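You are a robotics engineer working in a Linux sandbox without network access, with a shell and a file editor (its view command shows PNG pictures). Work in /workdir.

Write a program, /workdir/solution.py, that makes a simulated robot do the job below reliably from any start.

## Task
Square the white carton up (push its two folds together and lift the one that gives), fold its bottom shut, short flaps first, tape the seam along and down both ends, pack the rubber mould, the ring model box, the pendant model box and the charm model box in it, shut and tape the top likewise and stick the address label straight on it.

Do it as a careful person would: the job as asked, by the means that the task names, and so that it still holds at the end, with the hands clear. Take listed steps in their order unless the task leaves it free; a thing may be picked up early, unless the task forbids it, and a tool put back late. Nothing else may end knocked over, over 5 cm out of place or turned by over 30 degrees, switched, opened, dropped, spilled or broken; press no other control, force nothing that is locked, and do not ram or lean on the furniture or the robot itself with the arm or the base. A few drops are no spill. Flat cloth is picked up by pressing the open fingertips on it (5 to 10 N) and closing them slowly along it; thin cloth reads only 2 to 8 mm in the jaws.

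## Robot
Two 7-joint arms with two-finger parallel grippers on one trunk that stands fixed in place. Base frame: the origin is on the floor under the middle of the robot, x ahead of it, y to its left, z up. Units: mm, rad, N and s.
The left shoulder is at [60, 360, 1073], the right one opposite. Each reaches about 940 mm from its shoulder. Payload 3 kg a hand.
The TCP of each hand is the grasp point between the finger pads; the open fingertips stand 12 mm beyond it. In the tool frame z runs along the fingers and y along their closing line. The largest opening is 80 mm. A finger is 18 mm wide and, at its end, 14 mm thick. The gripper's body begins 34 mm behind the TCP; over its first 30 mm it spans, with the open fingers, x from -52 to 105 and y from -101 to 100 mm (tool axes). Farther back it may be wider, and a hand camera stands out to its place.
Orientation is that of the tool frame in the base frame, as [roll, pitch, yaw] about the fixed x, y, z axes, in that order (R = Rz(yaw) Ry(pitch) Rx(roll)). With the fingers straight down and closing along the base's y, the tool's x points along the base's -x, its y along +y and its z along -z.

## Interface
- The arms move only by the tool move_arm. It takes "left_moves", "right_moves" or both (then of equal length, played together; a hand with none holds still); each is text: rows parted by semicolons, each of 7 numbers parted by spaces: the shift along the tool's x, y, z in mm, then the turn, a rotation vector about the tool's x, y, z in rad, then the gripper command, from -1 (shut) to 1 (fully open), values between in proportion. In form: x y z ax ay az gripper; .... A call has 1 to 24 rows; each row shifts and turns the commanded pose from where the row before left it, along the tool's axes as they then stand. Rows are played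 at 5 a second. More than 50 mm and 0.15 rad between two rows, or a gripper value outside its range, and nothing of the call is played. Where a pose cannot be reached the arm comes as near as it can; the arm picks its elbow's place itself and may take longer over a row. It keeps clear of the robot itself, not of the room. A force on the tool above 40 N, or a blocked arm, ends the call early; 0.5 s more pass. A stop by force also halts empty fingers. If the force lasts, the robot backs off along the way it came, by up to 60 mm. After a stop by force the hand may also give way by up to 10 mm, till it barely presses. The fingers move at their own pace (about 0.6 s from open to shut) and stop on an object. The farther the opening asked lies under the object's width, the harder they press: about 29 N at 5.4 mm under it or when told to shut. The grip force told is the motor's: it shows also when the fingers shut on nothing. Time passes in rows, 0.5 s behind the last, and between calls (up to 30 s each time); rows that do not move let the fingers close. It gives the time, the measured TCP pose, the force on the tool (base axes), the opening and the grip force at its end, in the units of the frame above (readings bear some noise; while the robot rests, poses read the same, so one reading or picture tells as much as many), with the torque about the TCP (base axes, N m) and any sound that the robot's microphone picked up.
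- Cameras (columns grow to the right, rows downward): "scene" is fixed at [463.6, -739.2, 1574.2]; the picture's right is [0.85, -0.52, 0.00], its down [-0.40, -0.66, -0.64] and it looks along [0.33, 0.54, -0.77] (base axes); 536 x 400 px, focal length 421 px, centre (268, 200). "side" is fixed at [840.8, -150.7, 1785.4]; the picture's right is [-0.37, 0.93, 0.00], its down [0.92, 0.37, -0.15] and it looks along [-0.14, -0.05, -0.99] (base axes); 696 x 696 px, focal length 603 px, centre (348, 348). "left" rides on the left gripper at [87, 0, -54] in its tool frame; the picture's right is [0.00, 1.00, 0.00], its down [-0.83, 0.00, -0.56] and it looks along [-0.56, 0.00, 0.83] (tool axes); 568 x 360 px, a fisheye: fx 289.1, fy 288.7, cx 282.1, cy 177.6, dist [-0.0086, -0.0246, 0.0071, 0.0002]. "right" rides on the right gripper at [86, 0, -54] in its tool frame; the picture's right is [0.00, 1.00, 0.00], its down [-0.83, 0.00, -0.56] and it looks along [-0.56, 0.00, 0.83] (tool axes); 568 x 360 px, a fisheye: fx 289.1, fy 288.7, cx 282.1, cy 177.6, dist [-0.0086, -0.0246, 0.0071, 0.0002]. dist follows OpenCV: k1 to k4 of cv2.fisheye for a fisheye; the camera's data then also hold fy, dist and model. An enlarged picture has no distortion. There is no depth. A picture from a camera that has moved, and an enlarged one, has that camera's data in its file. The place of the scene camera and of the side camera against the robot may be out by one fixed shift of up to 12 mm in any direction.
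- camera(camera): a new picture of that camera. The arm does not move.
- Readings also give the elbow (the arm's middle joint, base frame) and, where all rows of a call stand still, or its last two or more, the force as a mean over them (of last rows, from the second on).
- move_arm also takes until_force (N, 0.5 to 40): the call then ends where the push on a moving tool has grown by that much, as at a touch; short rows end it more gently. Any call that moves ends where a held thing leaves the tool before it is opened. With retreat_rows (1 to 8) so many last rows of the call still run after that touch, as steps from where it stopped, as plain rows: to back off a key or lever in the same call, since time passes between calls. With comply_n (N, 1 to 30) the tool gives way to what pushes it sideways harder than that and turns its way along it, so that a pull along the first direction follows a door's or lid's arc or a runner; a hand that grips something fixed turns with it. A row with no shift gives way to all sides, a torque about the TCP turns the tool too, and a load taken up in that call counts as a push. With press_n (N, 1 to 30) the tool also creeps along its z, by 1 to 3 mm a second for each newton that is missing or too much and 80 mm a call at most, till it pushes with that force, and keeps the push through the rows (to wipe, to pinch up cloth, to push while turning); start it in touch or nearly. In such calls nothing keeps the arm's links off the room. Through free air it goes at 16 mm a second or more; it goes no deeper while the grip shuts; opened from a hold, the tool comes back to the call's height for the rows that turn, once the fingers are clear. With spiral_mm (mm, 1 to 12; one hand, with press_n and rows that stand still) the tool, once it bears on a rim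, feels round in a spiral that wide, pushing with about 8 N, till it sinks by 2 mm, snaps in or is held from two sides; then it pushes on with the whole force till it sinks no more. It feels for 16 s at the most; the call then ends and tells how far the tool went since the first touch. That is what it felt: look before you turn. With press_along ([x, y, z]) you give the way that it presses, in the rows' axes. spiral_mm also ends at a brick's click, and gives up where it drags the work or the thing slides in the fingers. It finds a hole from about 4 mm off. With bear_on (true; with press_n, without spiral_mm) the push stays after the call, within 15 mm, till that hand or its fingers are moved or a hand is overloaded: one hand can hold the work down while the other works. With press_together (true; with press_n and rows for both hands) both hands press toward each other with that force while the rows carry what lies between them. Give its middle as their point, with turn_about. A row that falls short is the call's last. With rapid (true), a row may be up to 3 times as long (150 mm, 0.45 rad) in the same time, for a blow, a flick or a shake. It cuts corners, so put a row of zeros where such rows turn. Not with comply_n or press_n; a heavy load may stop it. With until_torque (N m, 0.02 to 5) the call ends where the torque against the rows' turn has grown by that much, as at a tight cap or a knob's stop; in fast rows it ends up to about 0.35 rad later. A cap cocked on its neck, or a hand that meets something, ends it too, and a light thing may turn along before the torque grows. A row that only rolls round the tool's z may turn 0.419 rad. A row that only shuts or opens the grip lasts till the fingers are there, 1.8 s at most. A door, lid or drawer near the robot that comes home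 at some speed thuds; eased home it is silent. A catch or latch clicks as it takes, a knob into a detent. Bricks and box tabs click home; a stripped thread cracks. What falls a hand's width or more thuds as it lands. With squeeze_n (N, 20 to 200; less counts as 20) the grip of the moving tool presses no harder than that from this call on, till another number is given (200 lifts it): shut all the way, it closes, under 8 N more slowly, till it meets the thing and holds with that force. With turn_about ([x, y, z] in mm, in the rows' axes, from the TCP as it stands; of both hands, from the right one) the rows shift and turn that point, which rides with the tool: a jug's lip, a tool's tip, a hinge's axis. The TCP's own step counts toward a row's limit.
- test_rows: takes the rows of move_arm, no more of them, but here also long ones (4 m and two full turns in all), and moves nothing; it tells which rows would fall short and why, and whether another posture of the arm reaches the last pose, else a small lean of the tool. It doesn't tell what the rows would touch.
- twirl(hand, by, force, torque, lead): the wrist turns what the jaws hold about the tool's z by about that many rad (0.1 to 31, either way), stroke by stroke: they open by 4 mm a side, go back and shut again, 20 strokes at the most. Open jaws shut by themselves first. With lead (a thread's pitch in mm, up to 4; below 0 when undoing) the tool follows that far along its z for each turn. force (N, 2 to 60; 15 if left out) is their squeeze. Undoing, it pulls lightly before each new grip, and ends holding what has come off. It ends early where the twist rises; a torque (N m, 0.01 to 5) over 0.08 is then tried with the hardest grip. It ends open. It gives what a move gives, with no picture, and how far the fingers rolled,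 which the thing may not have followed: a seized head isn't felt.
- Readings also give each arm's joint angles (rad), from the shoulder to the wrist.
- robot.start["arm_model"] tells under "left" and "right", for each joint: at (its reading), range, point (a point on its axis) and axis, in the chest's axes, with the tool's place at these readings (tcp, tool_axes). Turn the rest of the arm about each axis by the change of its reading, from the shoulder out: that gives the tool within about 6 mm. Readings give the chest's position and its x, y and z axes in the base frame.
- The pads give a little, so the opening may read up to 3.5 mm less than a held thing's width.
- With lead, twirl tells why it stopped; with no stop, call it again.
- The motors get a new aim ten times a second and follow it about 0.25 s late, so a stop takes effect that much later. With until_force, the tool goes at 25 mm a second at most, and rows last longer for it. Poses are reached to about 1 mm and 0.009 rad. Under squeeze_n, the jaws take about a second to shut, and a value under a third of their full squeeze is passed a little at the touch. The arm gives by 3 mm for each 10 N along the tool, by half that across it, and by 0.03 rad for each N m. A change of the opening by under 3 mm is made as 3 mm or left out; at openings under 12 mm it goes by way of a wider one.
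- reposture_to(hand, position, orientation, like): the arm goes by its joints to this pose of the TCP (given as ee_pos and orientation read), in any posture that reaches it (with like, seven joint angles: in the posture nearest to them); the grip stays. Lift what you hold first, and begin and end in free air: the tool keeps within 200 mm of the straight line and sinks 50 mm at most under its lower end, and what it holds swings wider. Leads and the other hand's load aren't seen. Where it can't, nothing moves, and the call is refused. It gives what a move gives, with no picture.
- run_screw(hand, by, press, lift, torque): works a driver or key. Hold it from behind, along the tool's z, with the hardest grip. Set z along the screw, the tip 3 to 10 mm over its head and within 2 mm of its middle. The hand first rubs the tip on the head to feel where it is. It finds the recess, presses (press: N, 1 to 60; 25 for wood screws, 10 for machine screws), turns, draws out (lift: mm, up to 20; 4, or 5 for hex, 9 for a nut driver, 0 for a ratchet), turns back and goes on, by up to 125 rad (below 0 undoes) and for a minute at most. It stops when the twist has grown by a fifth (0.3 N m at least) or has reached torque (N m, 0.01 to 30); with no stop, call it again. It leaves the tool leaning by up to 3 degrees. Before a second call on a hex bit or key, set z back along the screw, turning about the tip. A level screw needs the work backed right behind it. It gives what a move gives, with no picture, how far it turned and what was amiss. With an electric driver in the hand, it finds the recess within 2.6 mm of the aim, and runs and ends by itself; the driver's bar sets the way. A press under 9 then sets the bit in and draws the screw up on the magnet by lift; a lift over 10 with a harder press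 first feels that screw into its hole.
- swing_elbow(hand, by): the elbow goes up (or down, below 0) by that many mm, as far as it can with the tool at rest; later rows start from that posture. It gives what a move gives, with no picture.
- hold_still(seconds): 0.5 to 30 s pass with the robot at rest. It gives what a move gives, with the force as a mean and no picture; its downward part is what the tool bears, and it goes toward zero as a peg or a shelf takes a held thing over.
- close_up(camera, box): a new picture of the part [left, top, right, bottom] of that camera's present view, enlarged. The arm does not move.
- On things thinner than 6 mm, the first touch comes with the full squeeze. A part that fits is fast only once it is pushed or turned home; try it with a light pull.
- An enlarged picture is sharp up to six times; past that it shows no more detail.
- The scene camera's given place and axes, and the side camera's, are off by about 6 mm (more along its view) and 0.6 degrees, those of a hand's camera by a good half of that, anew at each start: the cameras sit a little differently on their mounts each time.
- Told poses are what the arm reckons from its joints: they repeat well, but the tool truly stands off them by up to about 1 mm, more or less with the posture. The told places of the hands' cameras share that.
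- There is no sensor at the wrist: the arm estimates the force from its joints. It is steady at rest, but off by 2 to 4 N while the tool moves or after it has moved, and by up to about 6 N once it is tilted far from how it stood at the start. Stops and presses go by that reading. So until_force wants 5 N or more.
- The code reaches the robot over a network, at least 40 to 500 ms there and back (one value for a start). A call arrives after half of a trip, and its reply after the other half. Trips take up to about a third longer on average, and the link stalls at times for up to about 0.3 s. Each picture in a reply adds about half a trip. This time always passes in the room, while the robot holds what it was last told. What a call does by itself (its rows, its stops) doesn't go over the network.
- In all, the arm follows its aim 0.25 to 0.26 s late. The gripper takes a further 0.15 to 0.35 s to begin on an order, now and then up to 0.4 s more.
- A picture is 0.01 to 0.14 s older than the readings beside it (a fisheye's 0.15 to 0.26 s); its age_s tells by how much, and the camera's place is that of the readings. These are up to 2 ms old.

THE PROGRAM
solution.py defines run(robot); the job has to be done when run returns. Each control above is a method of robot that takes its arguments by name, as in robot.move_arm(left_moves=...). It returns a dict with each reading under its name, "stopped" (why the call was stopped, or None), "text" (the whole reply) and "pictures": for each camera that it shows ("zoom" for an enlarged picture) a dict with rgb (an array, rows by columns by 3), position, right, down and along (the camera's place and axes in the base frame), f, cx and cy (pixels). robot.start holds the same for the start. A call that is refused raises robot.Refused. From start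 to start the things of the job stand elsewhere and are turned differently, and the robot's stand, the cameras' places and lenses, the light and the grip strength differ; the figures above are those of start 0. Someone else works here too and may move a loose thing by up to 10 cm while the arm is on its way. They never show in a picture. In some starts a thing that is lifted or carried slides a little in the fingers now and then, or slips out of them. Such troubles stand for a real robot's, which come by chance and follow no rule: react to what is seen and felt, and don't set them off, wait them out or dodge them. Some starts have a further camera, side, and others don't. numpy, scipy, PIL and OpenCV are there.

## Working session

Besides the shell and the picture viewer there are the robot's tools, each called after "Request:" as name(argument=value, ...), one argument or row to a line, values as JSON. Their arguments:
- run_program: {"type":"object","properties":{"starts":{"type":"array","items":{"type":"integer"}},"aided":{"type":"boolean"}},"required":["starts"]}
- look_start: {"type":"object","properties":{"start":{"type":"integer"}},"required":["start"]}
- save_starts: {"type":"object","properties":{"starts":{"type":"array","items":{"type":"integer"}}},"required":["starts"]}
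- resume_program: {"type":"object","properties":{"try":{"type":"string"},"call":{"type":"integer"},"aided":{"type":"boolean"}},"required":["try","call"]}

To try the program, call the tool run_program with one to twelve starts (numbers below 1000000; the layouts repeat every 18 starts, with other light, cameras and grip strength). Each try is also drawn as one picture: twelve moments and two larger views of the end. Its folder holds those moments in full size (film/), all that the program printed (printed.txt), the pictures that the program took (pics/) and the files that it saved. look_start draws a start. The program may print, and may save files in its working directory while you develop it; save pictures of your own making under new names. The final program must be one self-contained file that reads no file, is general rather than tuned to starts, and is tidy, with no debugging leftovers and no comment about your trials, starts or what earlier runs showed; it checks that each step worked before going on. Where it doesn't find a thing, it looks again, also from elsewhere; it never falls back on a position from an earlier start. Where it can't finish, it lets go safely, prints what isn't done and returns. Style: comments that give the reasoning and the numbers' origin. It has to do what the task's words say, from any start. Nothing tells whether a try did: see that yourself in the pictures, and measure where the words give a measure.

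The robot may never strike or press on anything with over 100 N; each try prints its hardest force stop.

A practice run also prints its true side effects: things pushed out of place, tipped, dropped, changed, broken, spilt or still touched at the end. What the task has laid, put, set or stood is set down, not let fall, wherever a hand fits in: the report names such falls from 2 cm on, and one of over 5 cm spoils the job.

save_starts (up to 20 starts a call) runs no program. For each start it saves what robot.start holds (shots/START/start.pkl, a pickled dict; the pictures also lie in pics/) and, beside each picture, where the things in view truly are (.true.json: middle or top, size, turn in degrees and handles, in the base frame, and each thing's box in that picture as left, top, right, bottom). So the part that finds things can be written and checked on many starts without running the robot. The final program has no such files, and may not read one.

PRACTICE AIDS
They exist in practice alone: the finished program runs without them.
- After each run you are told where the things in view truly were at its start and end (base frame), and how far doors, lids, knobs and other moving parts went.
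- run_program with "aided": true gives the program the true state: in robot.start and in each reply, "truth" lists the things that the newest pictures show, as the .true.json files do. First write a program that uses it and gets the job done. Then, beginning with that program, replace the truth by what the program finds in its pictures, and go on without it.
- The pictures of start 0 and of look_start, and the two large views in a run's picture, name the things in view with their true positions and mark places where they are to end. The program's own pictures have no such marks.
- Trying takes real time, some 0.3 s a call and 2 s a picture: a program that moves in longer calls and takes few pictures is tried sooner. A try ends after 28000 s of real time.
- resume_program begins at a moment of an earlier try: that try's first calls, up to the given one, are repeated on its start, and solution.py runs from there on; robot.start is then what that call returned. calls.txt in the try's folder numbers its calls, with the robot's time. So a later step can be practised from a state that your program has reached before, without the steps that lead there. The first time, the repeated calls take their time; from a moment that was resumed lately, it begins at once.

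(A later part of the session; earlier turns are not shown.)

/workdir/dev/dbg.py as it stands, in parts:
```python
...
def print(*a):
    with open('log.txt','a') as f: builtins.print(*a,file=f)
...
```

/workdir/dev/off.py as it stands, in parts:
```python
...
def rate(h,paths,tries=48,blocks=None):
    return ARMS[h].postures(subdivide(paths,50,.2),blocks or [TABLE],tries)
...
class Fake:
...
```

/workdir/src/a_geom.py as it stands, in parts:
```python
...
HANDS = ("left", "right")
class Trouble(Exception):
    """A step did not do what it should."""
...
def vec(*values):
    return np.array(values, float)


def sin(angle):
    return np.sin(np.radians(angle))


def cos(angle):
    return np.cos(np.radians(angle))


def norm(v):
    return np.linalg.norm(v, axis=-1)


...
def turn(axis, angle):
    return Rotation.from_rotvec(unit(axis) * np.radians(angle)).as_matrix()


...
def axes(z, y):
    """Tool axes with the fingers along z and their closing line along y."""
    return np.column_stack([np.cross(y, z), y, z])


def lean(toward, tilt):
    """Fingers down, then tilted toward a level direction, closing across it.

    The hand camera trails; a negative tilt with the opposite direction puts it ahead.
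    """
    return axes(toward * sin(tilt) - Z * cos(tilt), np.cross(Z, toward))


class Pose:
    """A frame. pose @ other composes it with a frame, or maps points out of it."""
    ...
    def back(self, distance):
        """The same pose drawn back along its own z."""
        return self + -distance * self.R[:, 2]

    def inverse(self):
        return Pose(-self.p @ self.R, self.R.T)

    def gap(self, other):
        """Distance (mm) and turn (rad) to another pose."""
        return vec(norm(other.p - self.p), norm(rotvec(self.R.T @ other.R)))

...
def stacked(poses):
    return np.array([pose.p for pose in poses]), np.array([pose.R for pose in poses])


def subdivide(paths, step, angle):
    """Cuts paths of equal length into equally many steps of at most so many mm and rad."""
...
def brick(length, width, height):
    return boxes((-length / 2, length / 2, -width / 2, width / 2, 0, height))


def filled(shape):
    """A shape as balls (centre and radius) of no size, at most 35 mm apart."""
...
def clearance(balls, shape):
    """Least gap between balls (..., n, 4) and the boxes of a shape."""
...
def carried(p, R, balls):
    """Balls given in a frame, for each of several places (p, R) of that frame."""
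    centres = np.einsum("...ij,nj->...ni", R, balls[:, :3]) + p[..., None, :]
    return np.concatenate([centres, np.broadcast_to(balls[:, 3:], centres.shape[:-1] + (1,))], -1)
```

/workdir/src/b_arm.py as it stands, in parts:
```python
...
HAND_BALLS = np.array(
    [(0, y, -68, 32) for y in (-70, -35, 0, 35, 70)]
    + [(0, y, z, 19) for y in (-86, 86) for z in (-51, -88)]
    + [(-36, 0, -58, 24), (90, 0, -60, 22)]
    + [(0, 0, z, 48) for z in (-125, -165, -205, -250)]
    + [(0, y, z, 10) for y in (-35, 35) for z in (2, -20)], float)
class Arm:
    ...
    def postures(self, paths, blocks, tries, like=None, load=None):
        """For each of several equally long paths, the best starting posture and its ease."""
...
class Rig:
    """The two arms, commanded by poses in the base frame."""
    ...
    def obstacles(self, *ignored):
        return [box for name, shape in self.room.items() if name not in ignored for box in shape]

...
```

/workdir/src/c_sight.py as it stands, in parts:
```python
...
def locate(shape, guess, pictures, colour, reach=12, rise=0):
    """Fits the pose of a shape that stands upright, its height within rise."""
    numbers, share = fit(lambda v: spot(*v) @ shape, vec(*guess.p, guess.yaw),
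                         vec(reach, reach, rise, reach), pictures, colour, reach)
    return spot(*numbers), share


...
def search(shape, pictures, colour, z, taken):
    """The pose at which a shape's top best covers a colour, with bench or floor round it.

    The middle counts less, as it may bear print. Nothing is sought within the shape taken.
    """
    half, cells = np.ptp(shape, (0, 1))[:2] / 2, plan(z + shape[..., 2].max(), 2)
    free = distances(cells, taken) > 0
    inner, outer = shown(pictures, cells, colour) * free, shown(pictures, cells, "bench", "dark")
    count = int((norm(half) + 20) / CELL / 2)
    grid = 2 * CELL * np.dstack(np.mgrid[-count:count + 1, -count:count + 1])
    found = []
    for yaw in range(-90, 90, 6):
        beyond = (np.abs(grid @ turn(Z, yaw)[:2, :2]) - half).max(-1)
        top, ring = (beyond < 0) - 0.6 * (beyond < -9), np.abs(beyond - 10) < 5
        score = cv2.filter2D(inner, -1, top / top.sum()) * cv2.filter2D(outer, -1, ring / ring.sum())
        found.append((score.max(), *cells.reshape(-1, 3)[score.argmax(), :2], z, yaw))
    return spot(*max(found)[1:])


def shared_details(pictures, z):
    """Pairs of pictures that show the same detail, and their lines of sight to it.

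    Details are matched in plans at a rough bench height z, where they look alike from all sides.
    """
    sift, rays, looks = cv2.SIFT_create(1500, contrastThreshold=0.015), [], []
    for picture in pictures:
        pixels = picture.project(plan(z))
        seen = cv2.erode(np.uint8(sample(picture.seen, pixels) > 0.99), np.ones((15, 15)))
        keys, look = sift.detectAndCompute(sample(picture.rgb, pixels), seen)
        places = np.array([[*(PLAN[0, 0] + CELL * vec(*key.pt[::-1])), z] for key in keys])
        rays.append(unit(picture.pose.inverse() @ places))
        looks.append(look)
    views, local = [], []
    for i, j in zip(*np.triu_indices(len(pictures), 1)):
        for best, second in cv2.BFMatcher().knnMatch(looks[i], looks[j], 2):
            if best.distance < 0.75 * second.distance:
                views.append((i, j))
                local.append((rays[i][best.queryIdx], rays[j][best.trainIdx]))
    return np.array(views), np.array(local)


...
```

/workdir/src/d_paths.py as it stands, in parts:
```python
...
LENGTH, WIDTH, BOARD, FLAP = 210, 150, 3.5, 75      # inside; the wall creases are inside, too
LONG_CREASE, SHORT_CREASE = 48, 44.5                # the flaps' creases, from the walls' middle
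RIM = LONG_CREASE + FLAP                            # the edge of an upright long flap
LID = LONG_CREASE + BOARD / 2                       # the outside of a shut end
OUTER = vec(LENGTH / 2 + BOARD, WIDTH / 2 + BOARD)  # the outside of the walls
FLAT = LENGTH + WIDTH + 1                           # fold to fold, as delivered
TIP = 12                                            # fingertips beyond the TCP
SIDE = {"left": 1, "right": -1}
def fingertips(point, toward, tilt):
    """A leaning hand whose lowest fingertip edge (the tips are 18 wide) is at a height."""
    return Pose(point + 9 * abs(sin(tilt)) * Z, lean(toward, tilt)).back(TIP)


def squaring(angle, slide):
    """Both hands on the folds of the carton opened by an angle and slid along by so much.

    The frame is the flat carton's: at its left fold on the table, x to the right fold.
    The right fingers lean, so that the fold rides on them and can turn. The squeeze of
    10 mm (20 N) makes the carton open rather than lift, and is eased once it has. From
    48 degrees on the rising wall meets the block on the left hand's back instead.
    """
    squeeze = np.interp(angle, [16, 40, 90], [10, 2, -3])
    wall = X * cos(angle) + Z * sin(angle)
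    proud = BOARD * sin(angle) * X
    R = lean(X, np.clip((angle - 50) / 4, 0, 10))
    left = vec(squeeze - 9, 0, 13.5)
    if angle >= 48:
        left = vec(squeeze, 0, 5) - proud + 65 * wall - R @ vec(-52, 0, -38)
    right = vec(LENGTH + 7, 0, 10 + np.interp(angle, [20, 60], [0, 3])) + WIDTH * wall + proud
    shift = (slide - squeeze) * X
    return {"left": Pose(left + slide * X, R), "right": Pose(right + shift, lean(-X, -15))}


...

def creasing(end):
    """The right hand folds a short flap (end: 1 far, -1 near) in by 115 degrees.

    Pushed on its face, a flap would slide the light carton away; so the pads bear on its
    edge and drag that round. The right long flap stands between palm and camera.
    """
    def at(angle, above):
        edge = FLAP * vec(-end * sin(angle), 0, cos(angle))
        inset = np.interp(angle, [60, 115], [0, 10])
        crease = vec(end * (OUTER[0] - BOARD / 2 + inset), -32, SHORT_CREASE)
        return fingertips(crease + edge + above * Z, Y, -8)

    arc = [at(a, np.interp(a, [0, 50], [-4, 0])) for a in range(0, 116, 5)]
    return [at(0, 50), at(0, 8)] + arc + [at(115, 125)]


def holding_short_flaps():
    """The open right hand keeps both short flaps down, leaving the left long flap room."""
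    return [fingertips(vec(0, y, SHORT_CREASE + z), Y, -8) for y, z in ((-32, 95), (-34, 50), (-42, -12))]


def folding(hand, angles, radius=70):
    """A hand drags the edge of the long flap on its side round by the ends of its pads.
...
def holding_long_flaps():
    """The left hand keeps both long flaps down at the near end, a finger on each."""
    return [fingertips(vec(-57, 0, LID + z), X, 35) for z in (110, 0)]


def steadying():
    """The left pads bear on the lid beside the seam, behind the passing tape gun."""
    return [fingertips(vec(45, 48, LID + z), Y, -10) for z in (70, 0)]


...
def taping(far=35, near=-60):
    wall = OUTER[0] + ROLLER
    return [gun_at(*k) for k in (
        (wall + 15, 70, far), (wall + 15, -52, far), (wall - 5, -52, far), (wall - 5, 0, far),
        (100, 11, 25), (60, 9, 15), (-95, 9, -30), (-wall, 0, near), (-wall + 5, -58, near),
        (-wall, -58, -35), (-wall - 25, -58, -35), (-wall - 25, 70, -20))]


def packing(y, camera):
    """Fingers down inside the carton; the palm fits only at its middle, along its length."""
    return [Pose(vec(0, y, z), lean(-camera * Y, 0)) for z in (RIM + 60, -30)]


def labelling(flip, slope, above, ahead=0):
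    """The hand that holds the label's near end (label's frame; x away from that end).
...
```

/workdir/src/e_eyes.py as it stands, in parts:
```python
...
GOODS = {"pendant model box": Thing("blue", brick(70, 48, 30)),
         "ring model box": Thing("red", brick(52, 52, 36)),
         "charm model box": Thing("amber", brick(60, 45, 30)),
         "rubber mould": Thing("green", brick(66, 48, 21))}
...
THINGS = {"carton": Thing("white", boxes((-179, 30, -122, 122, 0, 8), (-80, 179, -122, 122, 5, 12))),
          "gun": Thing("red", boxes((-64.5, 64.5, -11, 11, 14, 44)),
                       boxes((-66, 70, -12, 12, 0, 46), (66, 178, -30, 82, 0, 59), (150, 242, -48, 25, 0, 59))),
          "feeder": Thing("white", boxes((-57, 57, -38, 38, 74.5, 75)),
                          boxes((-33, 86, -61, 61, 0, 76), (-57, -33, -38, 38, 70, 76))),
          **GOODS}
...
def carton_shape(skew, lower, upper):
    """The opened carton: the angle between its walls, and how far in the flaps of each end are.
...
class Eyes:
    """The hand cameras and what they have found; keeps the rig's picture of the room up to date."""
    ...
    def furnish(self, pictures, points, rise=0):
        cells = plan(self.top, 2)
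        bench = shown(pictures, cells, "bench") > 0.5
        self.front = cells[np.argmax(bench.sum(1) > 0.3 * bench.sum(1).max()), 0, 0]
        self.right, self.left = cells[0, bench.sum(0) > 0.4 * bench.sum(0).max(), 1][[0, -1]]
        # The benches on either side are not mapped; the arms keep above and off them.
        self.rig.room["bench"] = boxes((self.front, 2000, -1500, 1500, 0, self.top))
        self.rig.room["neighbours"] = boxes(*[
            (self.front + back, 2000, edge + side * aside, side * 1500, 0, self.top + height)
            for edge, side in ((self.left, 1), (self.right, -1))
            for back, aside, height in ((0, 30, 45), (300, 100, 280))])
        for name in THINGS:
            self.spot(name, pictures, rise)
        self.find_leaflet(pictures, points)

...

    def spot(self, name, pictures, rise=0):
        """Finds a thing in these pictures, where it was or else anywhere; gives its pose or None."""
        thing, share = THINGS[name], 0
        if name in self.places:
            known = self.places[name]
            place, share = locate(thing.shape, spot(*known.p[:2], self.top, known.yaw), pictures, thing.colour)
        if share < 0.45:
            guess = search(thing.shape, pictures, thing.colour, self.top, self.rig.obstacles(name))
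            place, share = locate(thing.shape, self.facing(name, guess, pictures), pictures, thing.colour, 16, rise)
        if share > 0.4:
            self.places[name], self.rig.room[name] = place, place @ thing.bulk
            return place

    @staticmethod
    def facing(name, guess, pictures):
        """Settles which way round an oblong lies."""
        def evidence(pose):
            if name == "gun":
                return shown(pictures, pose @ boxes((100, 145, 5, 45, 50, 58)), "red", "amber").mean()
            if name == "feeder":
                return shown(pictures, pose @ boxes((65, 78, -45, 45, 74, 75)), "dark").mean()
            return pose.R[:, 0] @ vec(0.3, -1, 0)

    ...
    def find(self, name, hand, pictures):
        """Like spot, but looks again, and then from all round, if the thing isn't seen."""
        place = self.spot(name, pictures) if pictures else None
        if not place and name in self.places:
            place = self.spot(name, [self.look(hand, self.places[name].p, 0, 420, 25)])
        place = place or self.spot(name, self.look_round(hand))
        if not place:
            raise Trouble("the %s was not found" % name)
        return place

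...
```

View /workdir/tmp/m.png

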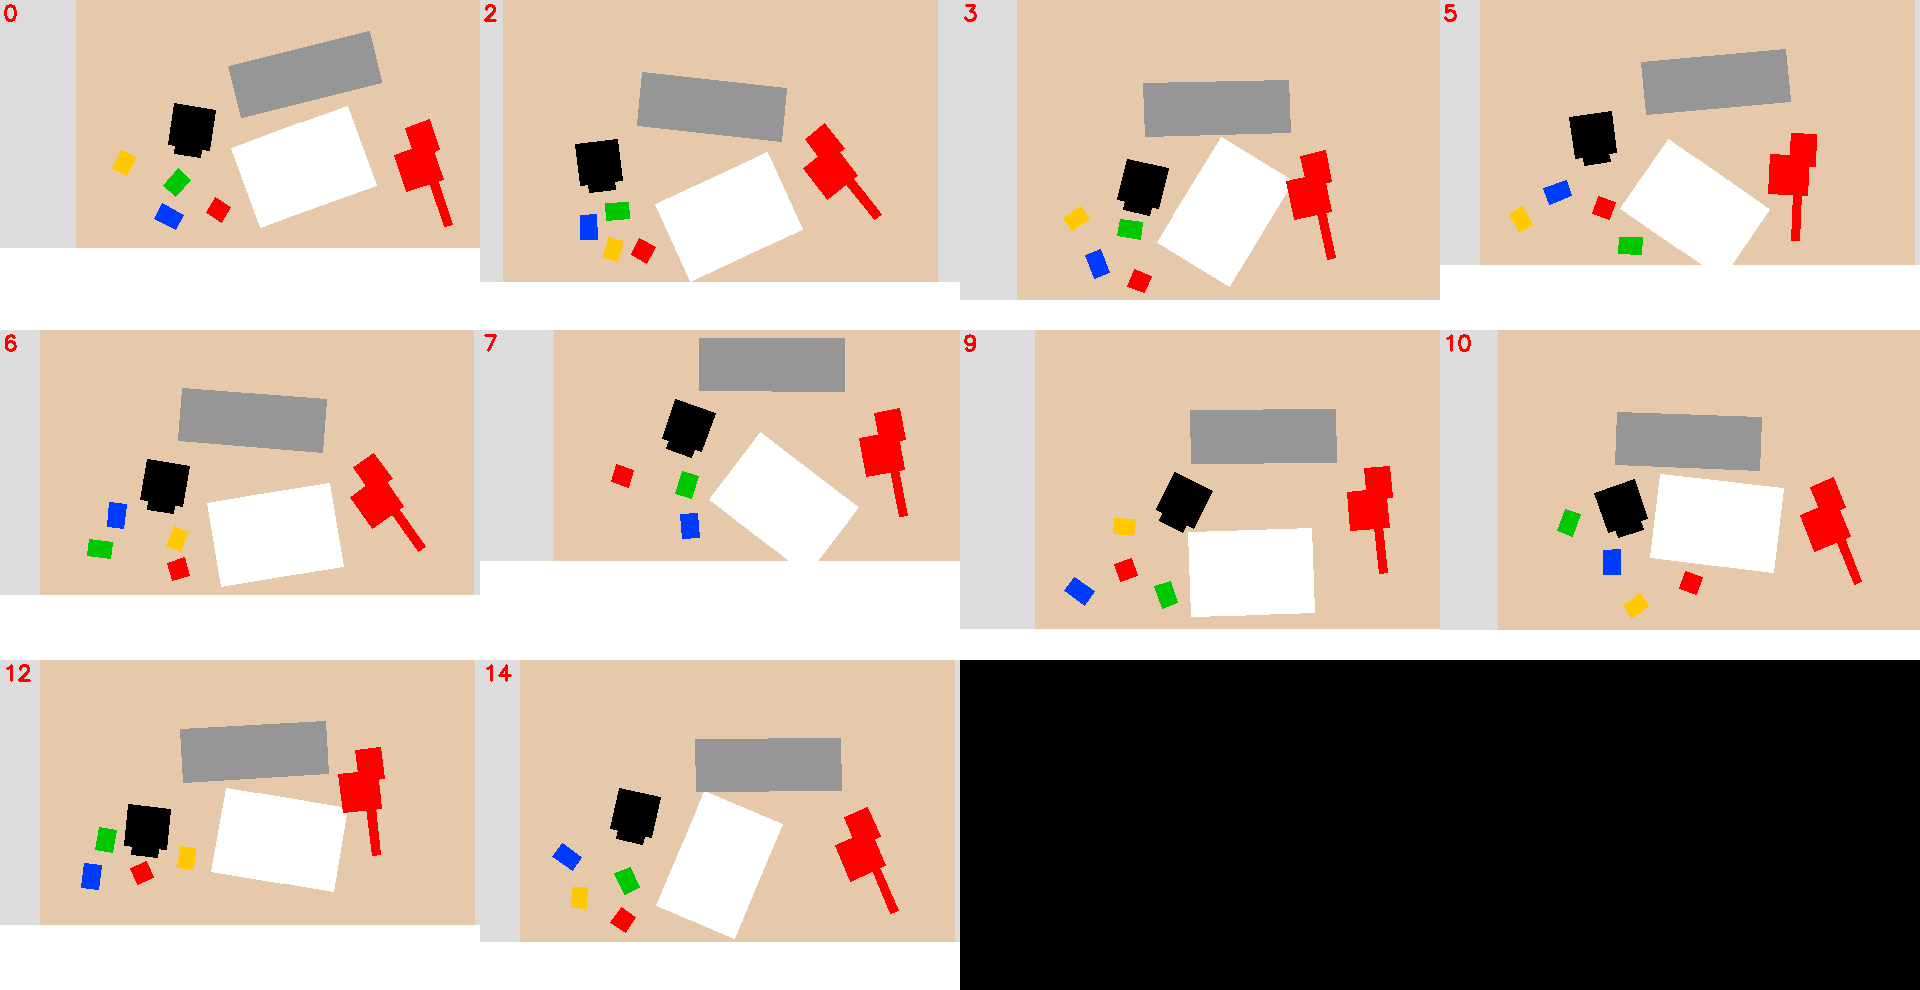

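```bash
cd /workdir && python3 - <<'E'
s=open('src/c_sight.py').read()
a=s.index('    found = []\n    for yaw in range(-90, 90, 6):'); b=s.index('def shared_details(')
s=s[:a]+'''    scores = []
    for yaw in range(0, 180, 6):
        beyond = (np.abs(grid @ turn(Z, yaw)[:2, :2]) - half).max(-1)
        top, ring = (beyond < 0) - 0.6 * (beyond < -9), np.abs(beyond - 10) < 5
        scores.append(cv2.filter2D(inner, -1, top / top.sum()) * cv2.filter2D(outer, -1, ring / ring.sum()))
    best, yaws = np.max(scores, axis=0), 6 * np.argmax(scores, axis=0)
    for _ in range(4):
        cell = np.unravel_index(best.argmax(), best.shape)
        yield spot(*cells[cell][:2], z, yaws[cell])
        best[norm(cells - cells[cell]) < 20] = 0


'''+s[b:]
s=s.replace("The pose at which a shape's top best covers","The poses at which a shape's top best covers")
open('src/c_sight.py','w').write(s)
s=open('src/e_eyes.py').read()
a=s.index('        thing, share = THINGS[name], 0'); b=s.index('    @staticmethod\n    def facing')
s=s[:a]+'''        thing = THINGS[name]

        def guesses():
            if name in self.places:
                yield spot(*self.places[name].p[:2], self.top, self.places[name].yaw)
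            for guess in search(thing.shape, pictures, thing.colour, self.top, self.rig.obstacles(name)):
                yield self.facing(name, guess, pictures)

        for guess in guesses():
            place, share = locate(thing.shape, guess, pictures, thing.colour, 14, rise)
            if share > 0.42:
                self.places[name], self.rig.room[name] = place, place @ thing.bulk
                return place

'''+s[b:]
s=s.replace("def spot(self,","def recognise(self,").replace("self.spot(","self.recognise(").replace("Like spot,","Like recognise,")
open('src/e_eyes.py','w').write(s)

s=open('src/d_paths.py').read()
a=s.index('def squaring('); b=s.index('def creasing(')
s=s[:a]+'''def dragging(height):
    """Ways to bear on the middle of the flat or shut carton. Only upright pads grip card."""
    return [fingertips(height * Z, toward, 0) for toward in (Y, X, -Y, -X)]


def pinching():
    """Ways to take the open carton by an upright long flap, 15 mm below its edge."""
    return [Pose(vec(0, side * (OUTER[1] - BOARD / 2), RIM - 15), lean(toward, 0))
            for toward in (X, -X) for side in (-1, 1)]


SLIDE = 80      # the carton slides along as it opens, which leaves both hands room at its ends
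OPENING = (0, 2, 8, 8.3, 8.6, 9, 10, 12, 14, 16, 20, *range(24, 91, 6))


def squaring(hand, angle):
    """A hand on its fold of the carton opened by an angle (frame: under the flat carton's middle).

    The right fingers lean, so that the fold rides on them and can turn. The squeeze of
    10 mm (20 N) makes the carton open rather than lift, and is eased once it has. From
    48 degrees on the rising wall meets the block on the left hand's back instead.
    """
    squeeze = np.interp(angle, [0, 2, 8, 9, 16, 40, 90], [0, 3, 3, 10, 10, 2, 1]) * X
    fold = (np.interp(angle, [20, 72], [0, SLIDE]) - FLAT / 2) * X
    wall = X * cos(angle) + Z * sin(angle)
    proud = BOARD * sin(angle) * X
    if hand == "right":
        foot = vec(LENGTH + 7, 0, np.interp(angle, [0, 2, 20, 60], [15, 10, 10, 13]))
        return Pose(fold + foot + WIDTH * wall + proud - squeeze, lean(-X, -15))
    R = lean(X, np.clip((angle - 50) / 4, 0, 10))
    if angle < 48:
        return Pose(fold + vec(-9, 0, 13.5) + squeeze, R)
    return Pose(fold + 5 * Z + 65 * wall - proud + squeeze - R @ vec(-52, 0, -38), R)


LYING = Pose(vec(SLIDE + (LENGTH - FLAT) / 2, 0, OUTER[1]), turn(X, 90))    # where squaring leaves it


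def locking():
    """The left hand folds in the near short flap of the lying carton.

    The hand is nearly level, with the upper long flap between palm and camera, and turns
    toward the opening so that the palm stays off the wall's edge. Its fingertip's corner
    pushes 45 to 37 mm from the crease.
    """
    path = []
    for angle in range(-20, 101, 10):
        R = turn(X, -90) @ lean(-turn(Z, np.clip(angle / 2 - 15, 0, 35)) @ X, -82)
        corner = vec(-OUTER[0], 20, SHORT_CREASE) + (45 - angle / 12) * vec(sin(angle), 0, cos(angle))
        path.append(Pose(corner - R @ vec(0, -14, TIP), R))
    return [path[0].back(15) + 170 * Y, path[0].back(15)] + path


def rolling(hand, start, end, shape, grasp):
    """One of two level hands that take the carton between them and roll it by a right angle.

    start and end are poses of the carton, grasp the left hand's point on it. The jaws lie
    level, camera up, when the hand is lowest. 4 mm of squeeze a side make 9 N. Gives
    approach, carry and retreat.
    """
    across = np.abs(grasp) > OUTER[1] - 1
    inward = -SIDE[hand] * np.sign(grasp) * across
    up = (start if across[0] else end).R.T @ Z
    grip = Pose(np.where(across, SIDE[hand] * grasp, grasp), axes(inward, np.cross(inward, up)))
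    floor = (start @ shape)[..., 2].min()

    def hold(share, lift, gap):
        carton = start.toward(end, share)
        return (carton + (floor + lift - (carton @ shape)[..., 2].min()) * Z) @ grip.back(TIP + gap)

    return ([hold(0, 150, 30), hold(0, 0, 16), hold(0, 0, -4)],
            [hold(k, 12, -4) for k in np.linspace(0, 1, 10)] + [hold(1, 1, -4)],
            [hold(1, 1, 16), hold(1, 150, 30)])


'''+s[b:]
s=s.replace("[fingertips(vec(45, 48, LID + z), Y, -10) for z in (70, 0)]","[fingertips(vec(45, 48, LID + z), -Y, 10) for z in (70, 0)]")
open('src/d_paths.py','w').write(s)
E
cat > src/f_sites.py <<'E'
# ---------------------------------------------------------------- choosing where to work

OPEN, SHUT = np.zeros(4), np.full(4, 90.0)
# Where the left hand holds the carton to stand it up, and for the two halves of turning it over.
END_GRASP, SIDE_GRASPS = vec(-OUTER[0], 0, 18), (vec(0, OUTER[1], 20), vec(-32, OUTER[1], -36))
HANDLE = Pose(vec(44.5, 0, 29), lean(X, 0))     # the hand on the lying gun
GUN_LOAD = filled(HANDLE.inverse() @ THINGS["gun"].bulk)
LABEL = spot(0, 33, LID)        # along the carton, wholly on one long flap, as the leaflet shows


def sparse(path):
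    """A path without the poses that lie close behind another."""
    kept = path[:1]
    for pose in path[1:]:
        if max(pose.gap(kept[-1]) / (30, 0.15)) > 1 or pose is path[-1]:
            kept.append(pose)
    return subdivide([kept], 60, 0.25)[0]


class Work:
    """What the hands do with the carton in one place: paths in its frame, the hardest first."""

    def __init__(self, yaws, paths, load=None):
        self.yaws, self.paths = yaws, [(hand, sparse(path)) for hand, path in paths]
        swept = [carried(*stacked(path), HAND_BALLS) for _, path in self.paths]
        if load is not None:
            swept.append(carried(*stacked(self.paths[0][1]), load))
        balls = np.vstack([each.reshape(-1, 4) for each in swept])
        self.balls = balls[np.unique(np.round(balls / 20), axis=0, return_index=True)[1]]


def erecting():
    stand = (LYING, spot(LYING.p[0], 0, RIM), carton_shape(90, OPEN, OPEN), END_GRASP)
    return Work(range(-120, -69, 6),
                [(hand, sum(rolling(hand, *stand), [])) for hand in HANDS] + [("left", LYING @ locking())]
                + [(hand, [squaring(hand, 0) + -12 * SIDE[hand] * X] + [squaring(hand, a) for a in OPENING])
                   for hand in HANDS])


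def sealing():
    return Work(range(-48, 31, 6),
                [("right", taping()), ("left", holding_long_flaps()), ("left", steadying()),
                 ("right", creasing(1) + creasing(-1) + holding_short_flaps())]
                + [(hand, folding(hand, (0, 45, 90))) for hand in HANDS], GUN_LOAD)


def turning_over():
    poses = [Pose(z * Z, turn(Y, 90 * k)) for k, z in enumerate((0, OUTER[0] - RIM, LID - RIM))]
    shape = carton_shape(90, OPEN, SHUT)
    return Work(range(-36, 37, 6), [(hand, sum(rolling(hand, *poses[k:k + 2], shape, grasp), []))
                                    for k, grasp in enumerate(SIDE_GRASPS) for hand in HANDS])


def filling():
    return Work(range(-72, 1, 12), [("left", packing(side * 24, side)) for side in (-1, 1)])


def addressing():
    return Work(range(-96, 1, 12),
                [("left", LABEL @ [labelling(1, 30, 120), labelling(1, 45, 4), labelling(1, 45, 11, -35)]),
                 ("right", LABEL @ [fingertips(vec(x, 0, z), -X, 30) for x, z in ((90, 90), (40, 0))])])


class Planner:
    """Chooses places for the carton that leave the arms ease and the other things alone."""

    def __init__(self, rig, eyes):
        self.rig, self.eyes = rig, eyes

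    def gaps(self, poses, balls, names):
        """For balls carried to each of several upright poses, the gap to each of some things."""
        gaps = [np.full(len(poses), 1e3)]
        for shape in [self.rig.room[name] for name in names if name in self.rig.room]:
            low = (poses[0] @ balls[:, :3])[:, 2] - balls[:, 3] < shape[..., 2].max() + 25
            gaps.append(clearance(carried(*stacked(poses), balls[low]), shape))
        return np.array(gaps)

    def footing(self, poses):
        """How far the middle two thirds of the carton's outline keep from the bench's edge."""
        return carried(*stacked(poses), filled(brick(170, 100, 1)))[..., 0].min(1) - self.eyes.front

    def site(self, start, shape, work):
        """The best pose for some work. 25 mm of room count as much as 0.25 of ease; more is no use."""
        sites = [start] + [spot(x, y, start.p[2], yaw) for x in np.arange(self.eyes.front + 70, 800, 15)
                           for y in range(-460, 41, 20) for yaw in work.yaws]
        balls = np.vstack([filled(shape), work.balls])
        room = self.gaps(sites, balls, ("leaflet", "feeder", "gun")).min(0)
        room = np.minimum(np.minimum(room, self.footing(sites) - 10), 25) / 100
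        # Each of the goods in the way would have to be moved first, and so would the carton.
        cost = 0.06 * (self.gaps(sites, balls, GOODS) < 4).sum(0) + np.array(
            [0.04 * (site is not start) + start.gap(site) @ (1e-4, 1e-2) for site in sites])
        order = [i for i in np.argsort(cost - room) if room[i] > 0]
        score = np.full(len(sites), -np.inf)
        for first in range(0, len(order), 150):
            batch = np.array(order[first:first + 150])
            ease = room[batch]
            for hand, path in work.paths:
                hopeful = (ease > 0) & (ease - cost[batch] > score.max() + 0.01)
                batch, ease = batch[hopeful], ease[hopeful]
                if len(batch):
                    ease = np.minimum(ease, self.rig.arms[hand].postures(
                        [sites[i] @ path for i in batch], self.rig.obstacles("carton", *GOODS), 24)[1])
            score[batch] = np.where(ease > 0, ease - cost[batch], -np.inf)
        if score.max() == -np.inf:
            raise Trouble("the bench has no place with room and reach for the next step")
        self.last = score.max() + cost[score.argmax()], room[score.argmax()], cost[score.argmax()], len(order)
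        return sites[score.argmax()]

    def slide(self, start, goal, shape):
        """A way for the carton over the bench, straight or by way of one other pose."""
        balls, ways = filled(shape), []
        spread = np.linspace(0, 1, 80)[:, None] * np.random.default_rng(0).normal(size=(80, 3))
        for x, y, yaw in spread * (80, 80, 30):
            way = subdivide([[start, start.toward(goal, 0.5) @ spot(x, y, 0, yaw), goal]], 25, 0.14)[0]
            room = self.gaps(way[1:], balls, ("leaflet", "feeder", "gun")).min()
            hit = (self.gaps(way[1:], balls, GOODS).min(1) < 4).sum()
            ways.append((min(room, self.footing(way).min(), 15) - 8 * hit - 0.2 * len(way), way))
        return max(ways, key=lambda each: each[0])[1]


E
cat >> dev/off.py <<'E'
def world(s):
    d=pickle.load(open(f'/workdir/tmp/rooms/{s}.pkl','rb')); rig=Rig(Fake()); e=Eyes(rig); rig.room=d['room']; e.places={n:Pose(*v) for n,v in d['places'].items()}; e.front,e.right,e.left=d['edges']; e.top=740
    return rig,e,Planner(rig,e)
E
cat > tmp/p1.py <<'E'
exec(open('/workdir/dev/off.py').read())
import sys
W=dict(er=(erecting,0,THINGS['carton'].shape),s1=(sealing,RIM,carton_shape(90,OPEN,OPEN)),fl=(turning_over,RIM,carton_shape(90,OPEN,SHUT)),pk=(filling,LID,carton_shape(90,SHUT,OPEN)),s2=(sealing,LID,carton_shape(90,SHUT,OPEN)),lb=(addressing,LID,carton_shape(90,SHUT,SHUT)))
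exec(sys.argv[3] if len(sys.argv)>3 else '')
for s in map(int,sys.argv[1].split(',')):
    rig,e,pl=world(s); c=e.places['carton']; o=[]
    for n in sys.argv[2].split(','):
        w,z,sh=W[n]; t=time.time()
        if n=='s2': [rig.room.pop(g,0) for g in GOODS]
        try: c=pl.site(spot(*c.p[:2],740+z,c.yaw),sh,w()); o.append('%s %d,%d,%d e%d r%d c%d'%(n,*c.p[:2],round(c.yaw),*np.round(100*vec(*pl.last[:3]))))
        except Trouble: o.append(n+' NONE')
        o[-1]+=' %.0fs'%(time.time()-t)
    print(s,'|'.join(o),flush=True)
E
export OMP_NUM_THREADS=1; (python3 tmp/p1.py 0,2,3,5,6 er,s1,fl,pk,s2,lb & python3 tmp/p1.py 7,9,10,12,14 er,s1,fl,pk,s2,lb; wait) 2>&1 | sort -n
```

```text
bash: line 598:  6511 Killed                     python3 tmp/p1.py 7,9,10,12,14 er,s1,fl,pk,s2,lb
0 er NONE 13s|s1 627,-140,-24 e24 r24 c7 12s|fl 627,-140,18 e25 r25 c5 8s|pk 627,-140,18 e25 r25 c6 3s|s2 612,-140,-30 e21 r21 c5 13s|lb 612,-140,-30 e21 r21 c0 3s
2 er 452,-160,-84 e1 r1 c12 16s|s1 542,0,-6 e19 r25 c7 18s|fl 527,-60,18 e25 r25 c5 11s|pk 527,-60,18 e25 r25 c0 5s|s2 512,40,-6 e23 r25 c5 12s|lb 512,40,-6 e25 r25 c0 5s
3 er 402,-200,-90 e10 r10 c19 8s|s1 537,-280,6 e18 r20 c7 24s|fl 447,-20,0 e20 r20 c13 14s|pk 462,-160,0 e25 r25 c5 5s|s2 492,-280,6 e13 r22 c5 20s|lb 492,-280,6 e22 r25 c0 4s
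5 er NONE 9s|s1 622,-120,-24 e25 r25 c7 15s|fl 622,-140,30 e25 r25 c5 11s|pk 622,-140,30 e25 r25 c0 4s|s2 622,-140,-30 e25 r25 c5 13s|lb 622,-140,-30 e25 r25 c0 4s
6 er NONE 10s|s1 622,-140,-24 e22 r25 c6 14s|fl 577,-140,24 e25 r25 c11 9s|pk 577,-140,24 e25 r25 c0 4s|s2 577,-80,-24 e23 r23 c5 11s|lb 577,-80,-24 e25 r25 c0 4s
7 er NONE 18s|s1 662,-100,-24 e17 r22 c14 15s|fl 692,-80,-12 e25 r25 c5 9s|pk 692,20,-24 e25 r25 c11 5s|s2 662,-100,-24 e22 r22 c5 11s|lb 662,-100,-48 e25 r25 c4 3s
9 er 405,-200,-90 e10 r10 c12 16s|s1 540,-280,6 e18 r20 c7 27s|fl 480,-240,6 e25 r25 c5 12s|pk 480,-200,0 e25 r25 c5 4s|s2 525,40,-6 e24 r25 c7 17s|lb 525,40,-6 e22 r25 c0 5s
```

```bash
cd /workdir && python3 - <<'E'
s=open('src/f_sites.py').read()
s=s.replace('''        gaps = [np.full(len(poses), 1e3)]
''','''        gaps, (p, R) = [np.full(len(poses), 1e3)], stacked(poses)
''').replace('''            gaps.append(clearance(carried(*stacked(poses), balls[low]), shape))''','''            gaps.append(np.concatenate([clearance(carried(p[i:i + 50], R[i:i + 50], balls[low]), shape)
                                        for i in range(0, len(p), 50)]))''')
open('src/f_sites.py','w').write(s)
s=open('src/a_geom.py').read()
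s=s.replace('''np.einsum("...ij,nj->...ni", R, balls[:, :3]) + p''','''balls[:, :3] @ np.swapaxes(R, -1, -2) + p''')
open('src/a_geom.py','w').write(s)
E
cat > tmp/p2.py <<'E'
exec(open('/workdir/dev/off.py').read())
w=erecting()
xs=(400,470,540,610,680,750); ys=(-130,-200,-270,-340,-410); yaws=(-120,-105,-90,-75,-60)
W=[spot(x,y,740,a) for x in xs for a in yaws for y in ys]
E=[rate(h,[P@path for P in W],24)[1] for h,path in w.paths]
print('rollL | rollR | lock | sqL | sqR')
for r in range(6): print(' | '.join(' '.join(''.join('.' if v<=0 else str(min(9,int(v*10+.01))) for v in g) for g in e.reshape(6,5,5)[r]) for e in E),xs[r])
for s in(0,5,6,7,12):
    rig,e,pl=world(s); S=[spot(e.front+85,y,740,a) for a in (-105,-90,-75) for y in range(-100,-440,-30)]
    g=pl.gaps(S,w.balls,('feeder','gun'))[1:]; print(s,e.front,' '.join(''.join('X' if a<0>b else 'f' if a<0 else 'g' if b<0 else '+' for a,b in r) for r in g.T.reshape(3,-1,2)))
E
python3 tmp/p2.py
```

```text
rollL | rollR | lock | sqL | sqR
..... ..... 11443 1321. ..... | ..124 .1133 13344 13444 23434 | 56653 321.. 11... ..... ..... | 76531 77532 67542 56532 55432 | 1...1 11122 22223 43333 33334 400
..... ..... .0122 24322 0.... | ...11 ..112 .1123 .1132 .1222 | 77643 53211 1.... 1.... ..... | 7542. 76531 76542 66532 56431 | 32233 33344 44445 65455 65556 470
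..... ..... ..... 33543 21... | ..... ..... ..... ..... ..... | 76643 65433 10... ..... ..... | 6530. 7542. 76530 76531 66531 | 44445 55556 76667 77777 88778 540
..... ..... ..... 12342 321.. | ..... ..... ..... ..... ..... | 76542 76542 21... ..... ..... | 43... 653.. 7542. 6642. 7642. | 76677 87788 88888 88888 88878 610
..... ..... ..... .011. 53211 | ..... ..... ..... ..... ..... | 543.. 66530 42110 ..... ..... | 2.... 43... 642.. 653.. 6530. | 88899 88998 88888 88888 77777 680
..... ..... ..... ..... 4442. | ..... ..... ..... ..... ..... | ..... 6541. 5441. ..... ..... | ..... ..... 4.... 53... 540.. | 78888 78888 77777 66665 44432 750
0 482.5 ++++++++++++ ++++++++gggg +++++ggggggg
5 432.5 +++++++gg+++ gggggggggg++ ggggggggggg+
6 432.5 ++f+++++++++ ++++++++++++ ++gggggggggg
7 532.5 ++++++++++++ ++++++++++++ ++++++gggggg
12 432.5 fff+fffff+++ ++++++++++++ +++g++++++gg
```

```bash
cd /workdir && ls && wc -l src/* dev/*
```

```text
__pycache__
bak
dev
pics
runs
shots
solution.py
src
start0
tmp
  165 src/a_geom.py
  278 src/b_arm.py
  207 src/c_sight.py
  175 src/d_paths.py
  197 src/e_eyes.py
  121 src/f_sites.py
    1 dev/armdata.py
   56 dev/base0.py
  113 dev/base1.py
  253 dev/base2.py
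   59 dev/dbg.py
    8 dev/e0.py
   13 dev/e1.py
   16 dev/kin.py
    5 dev/last.sh
    2 dev/mk.sh
   13 dev/mont.py
   47 dev/off.py
 1729 total
```

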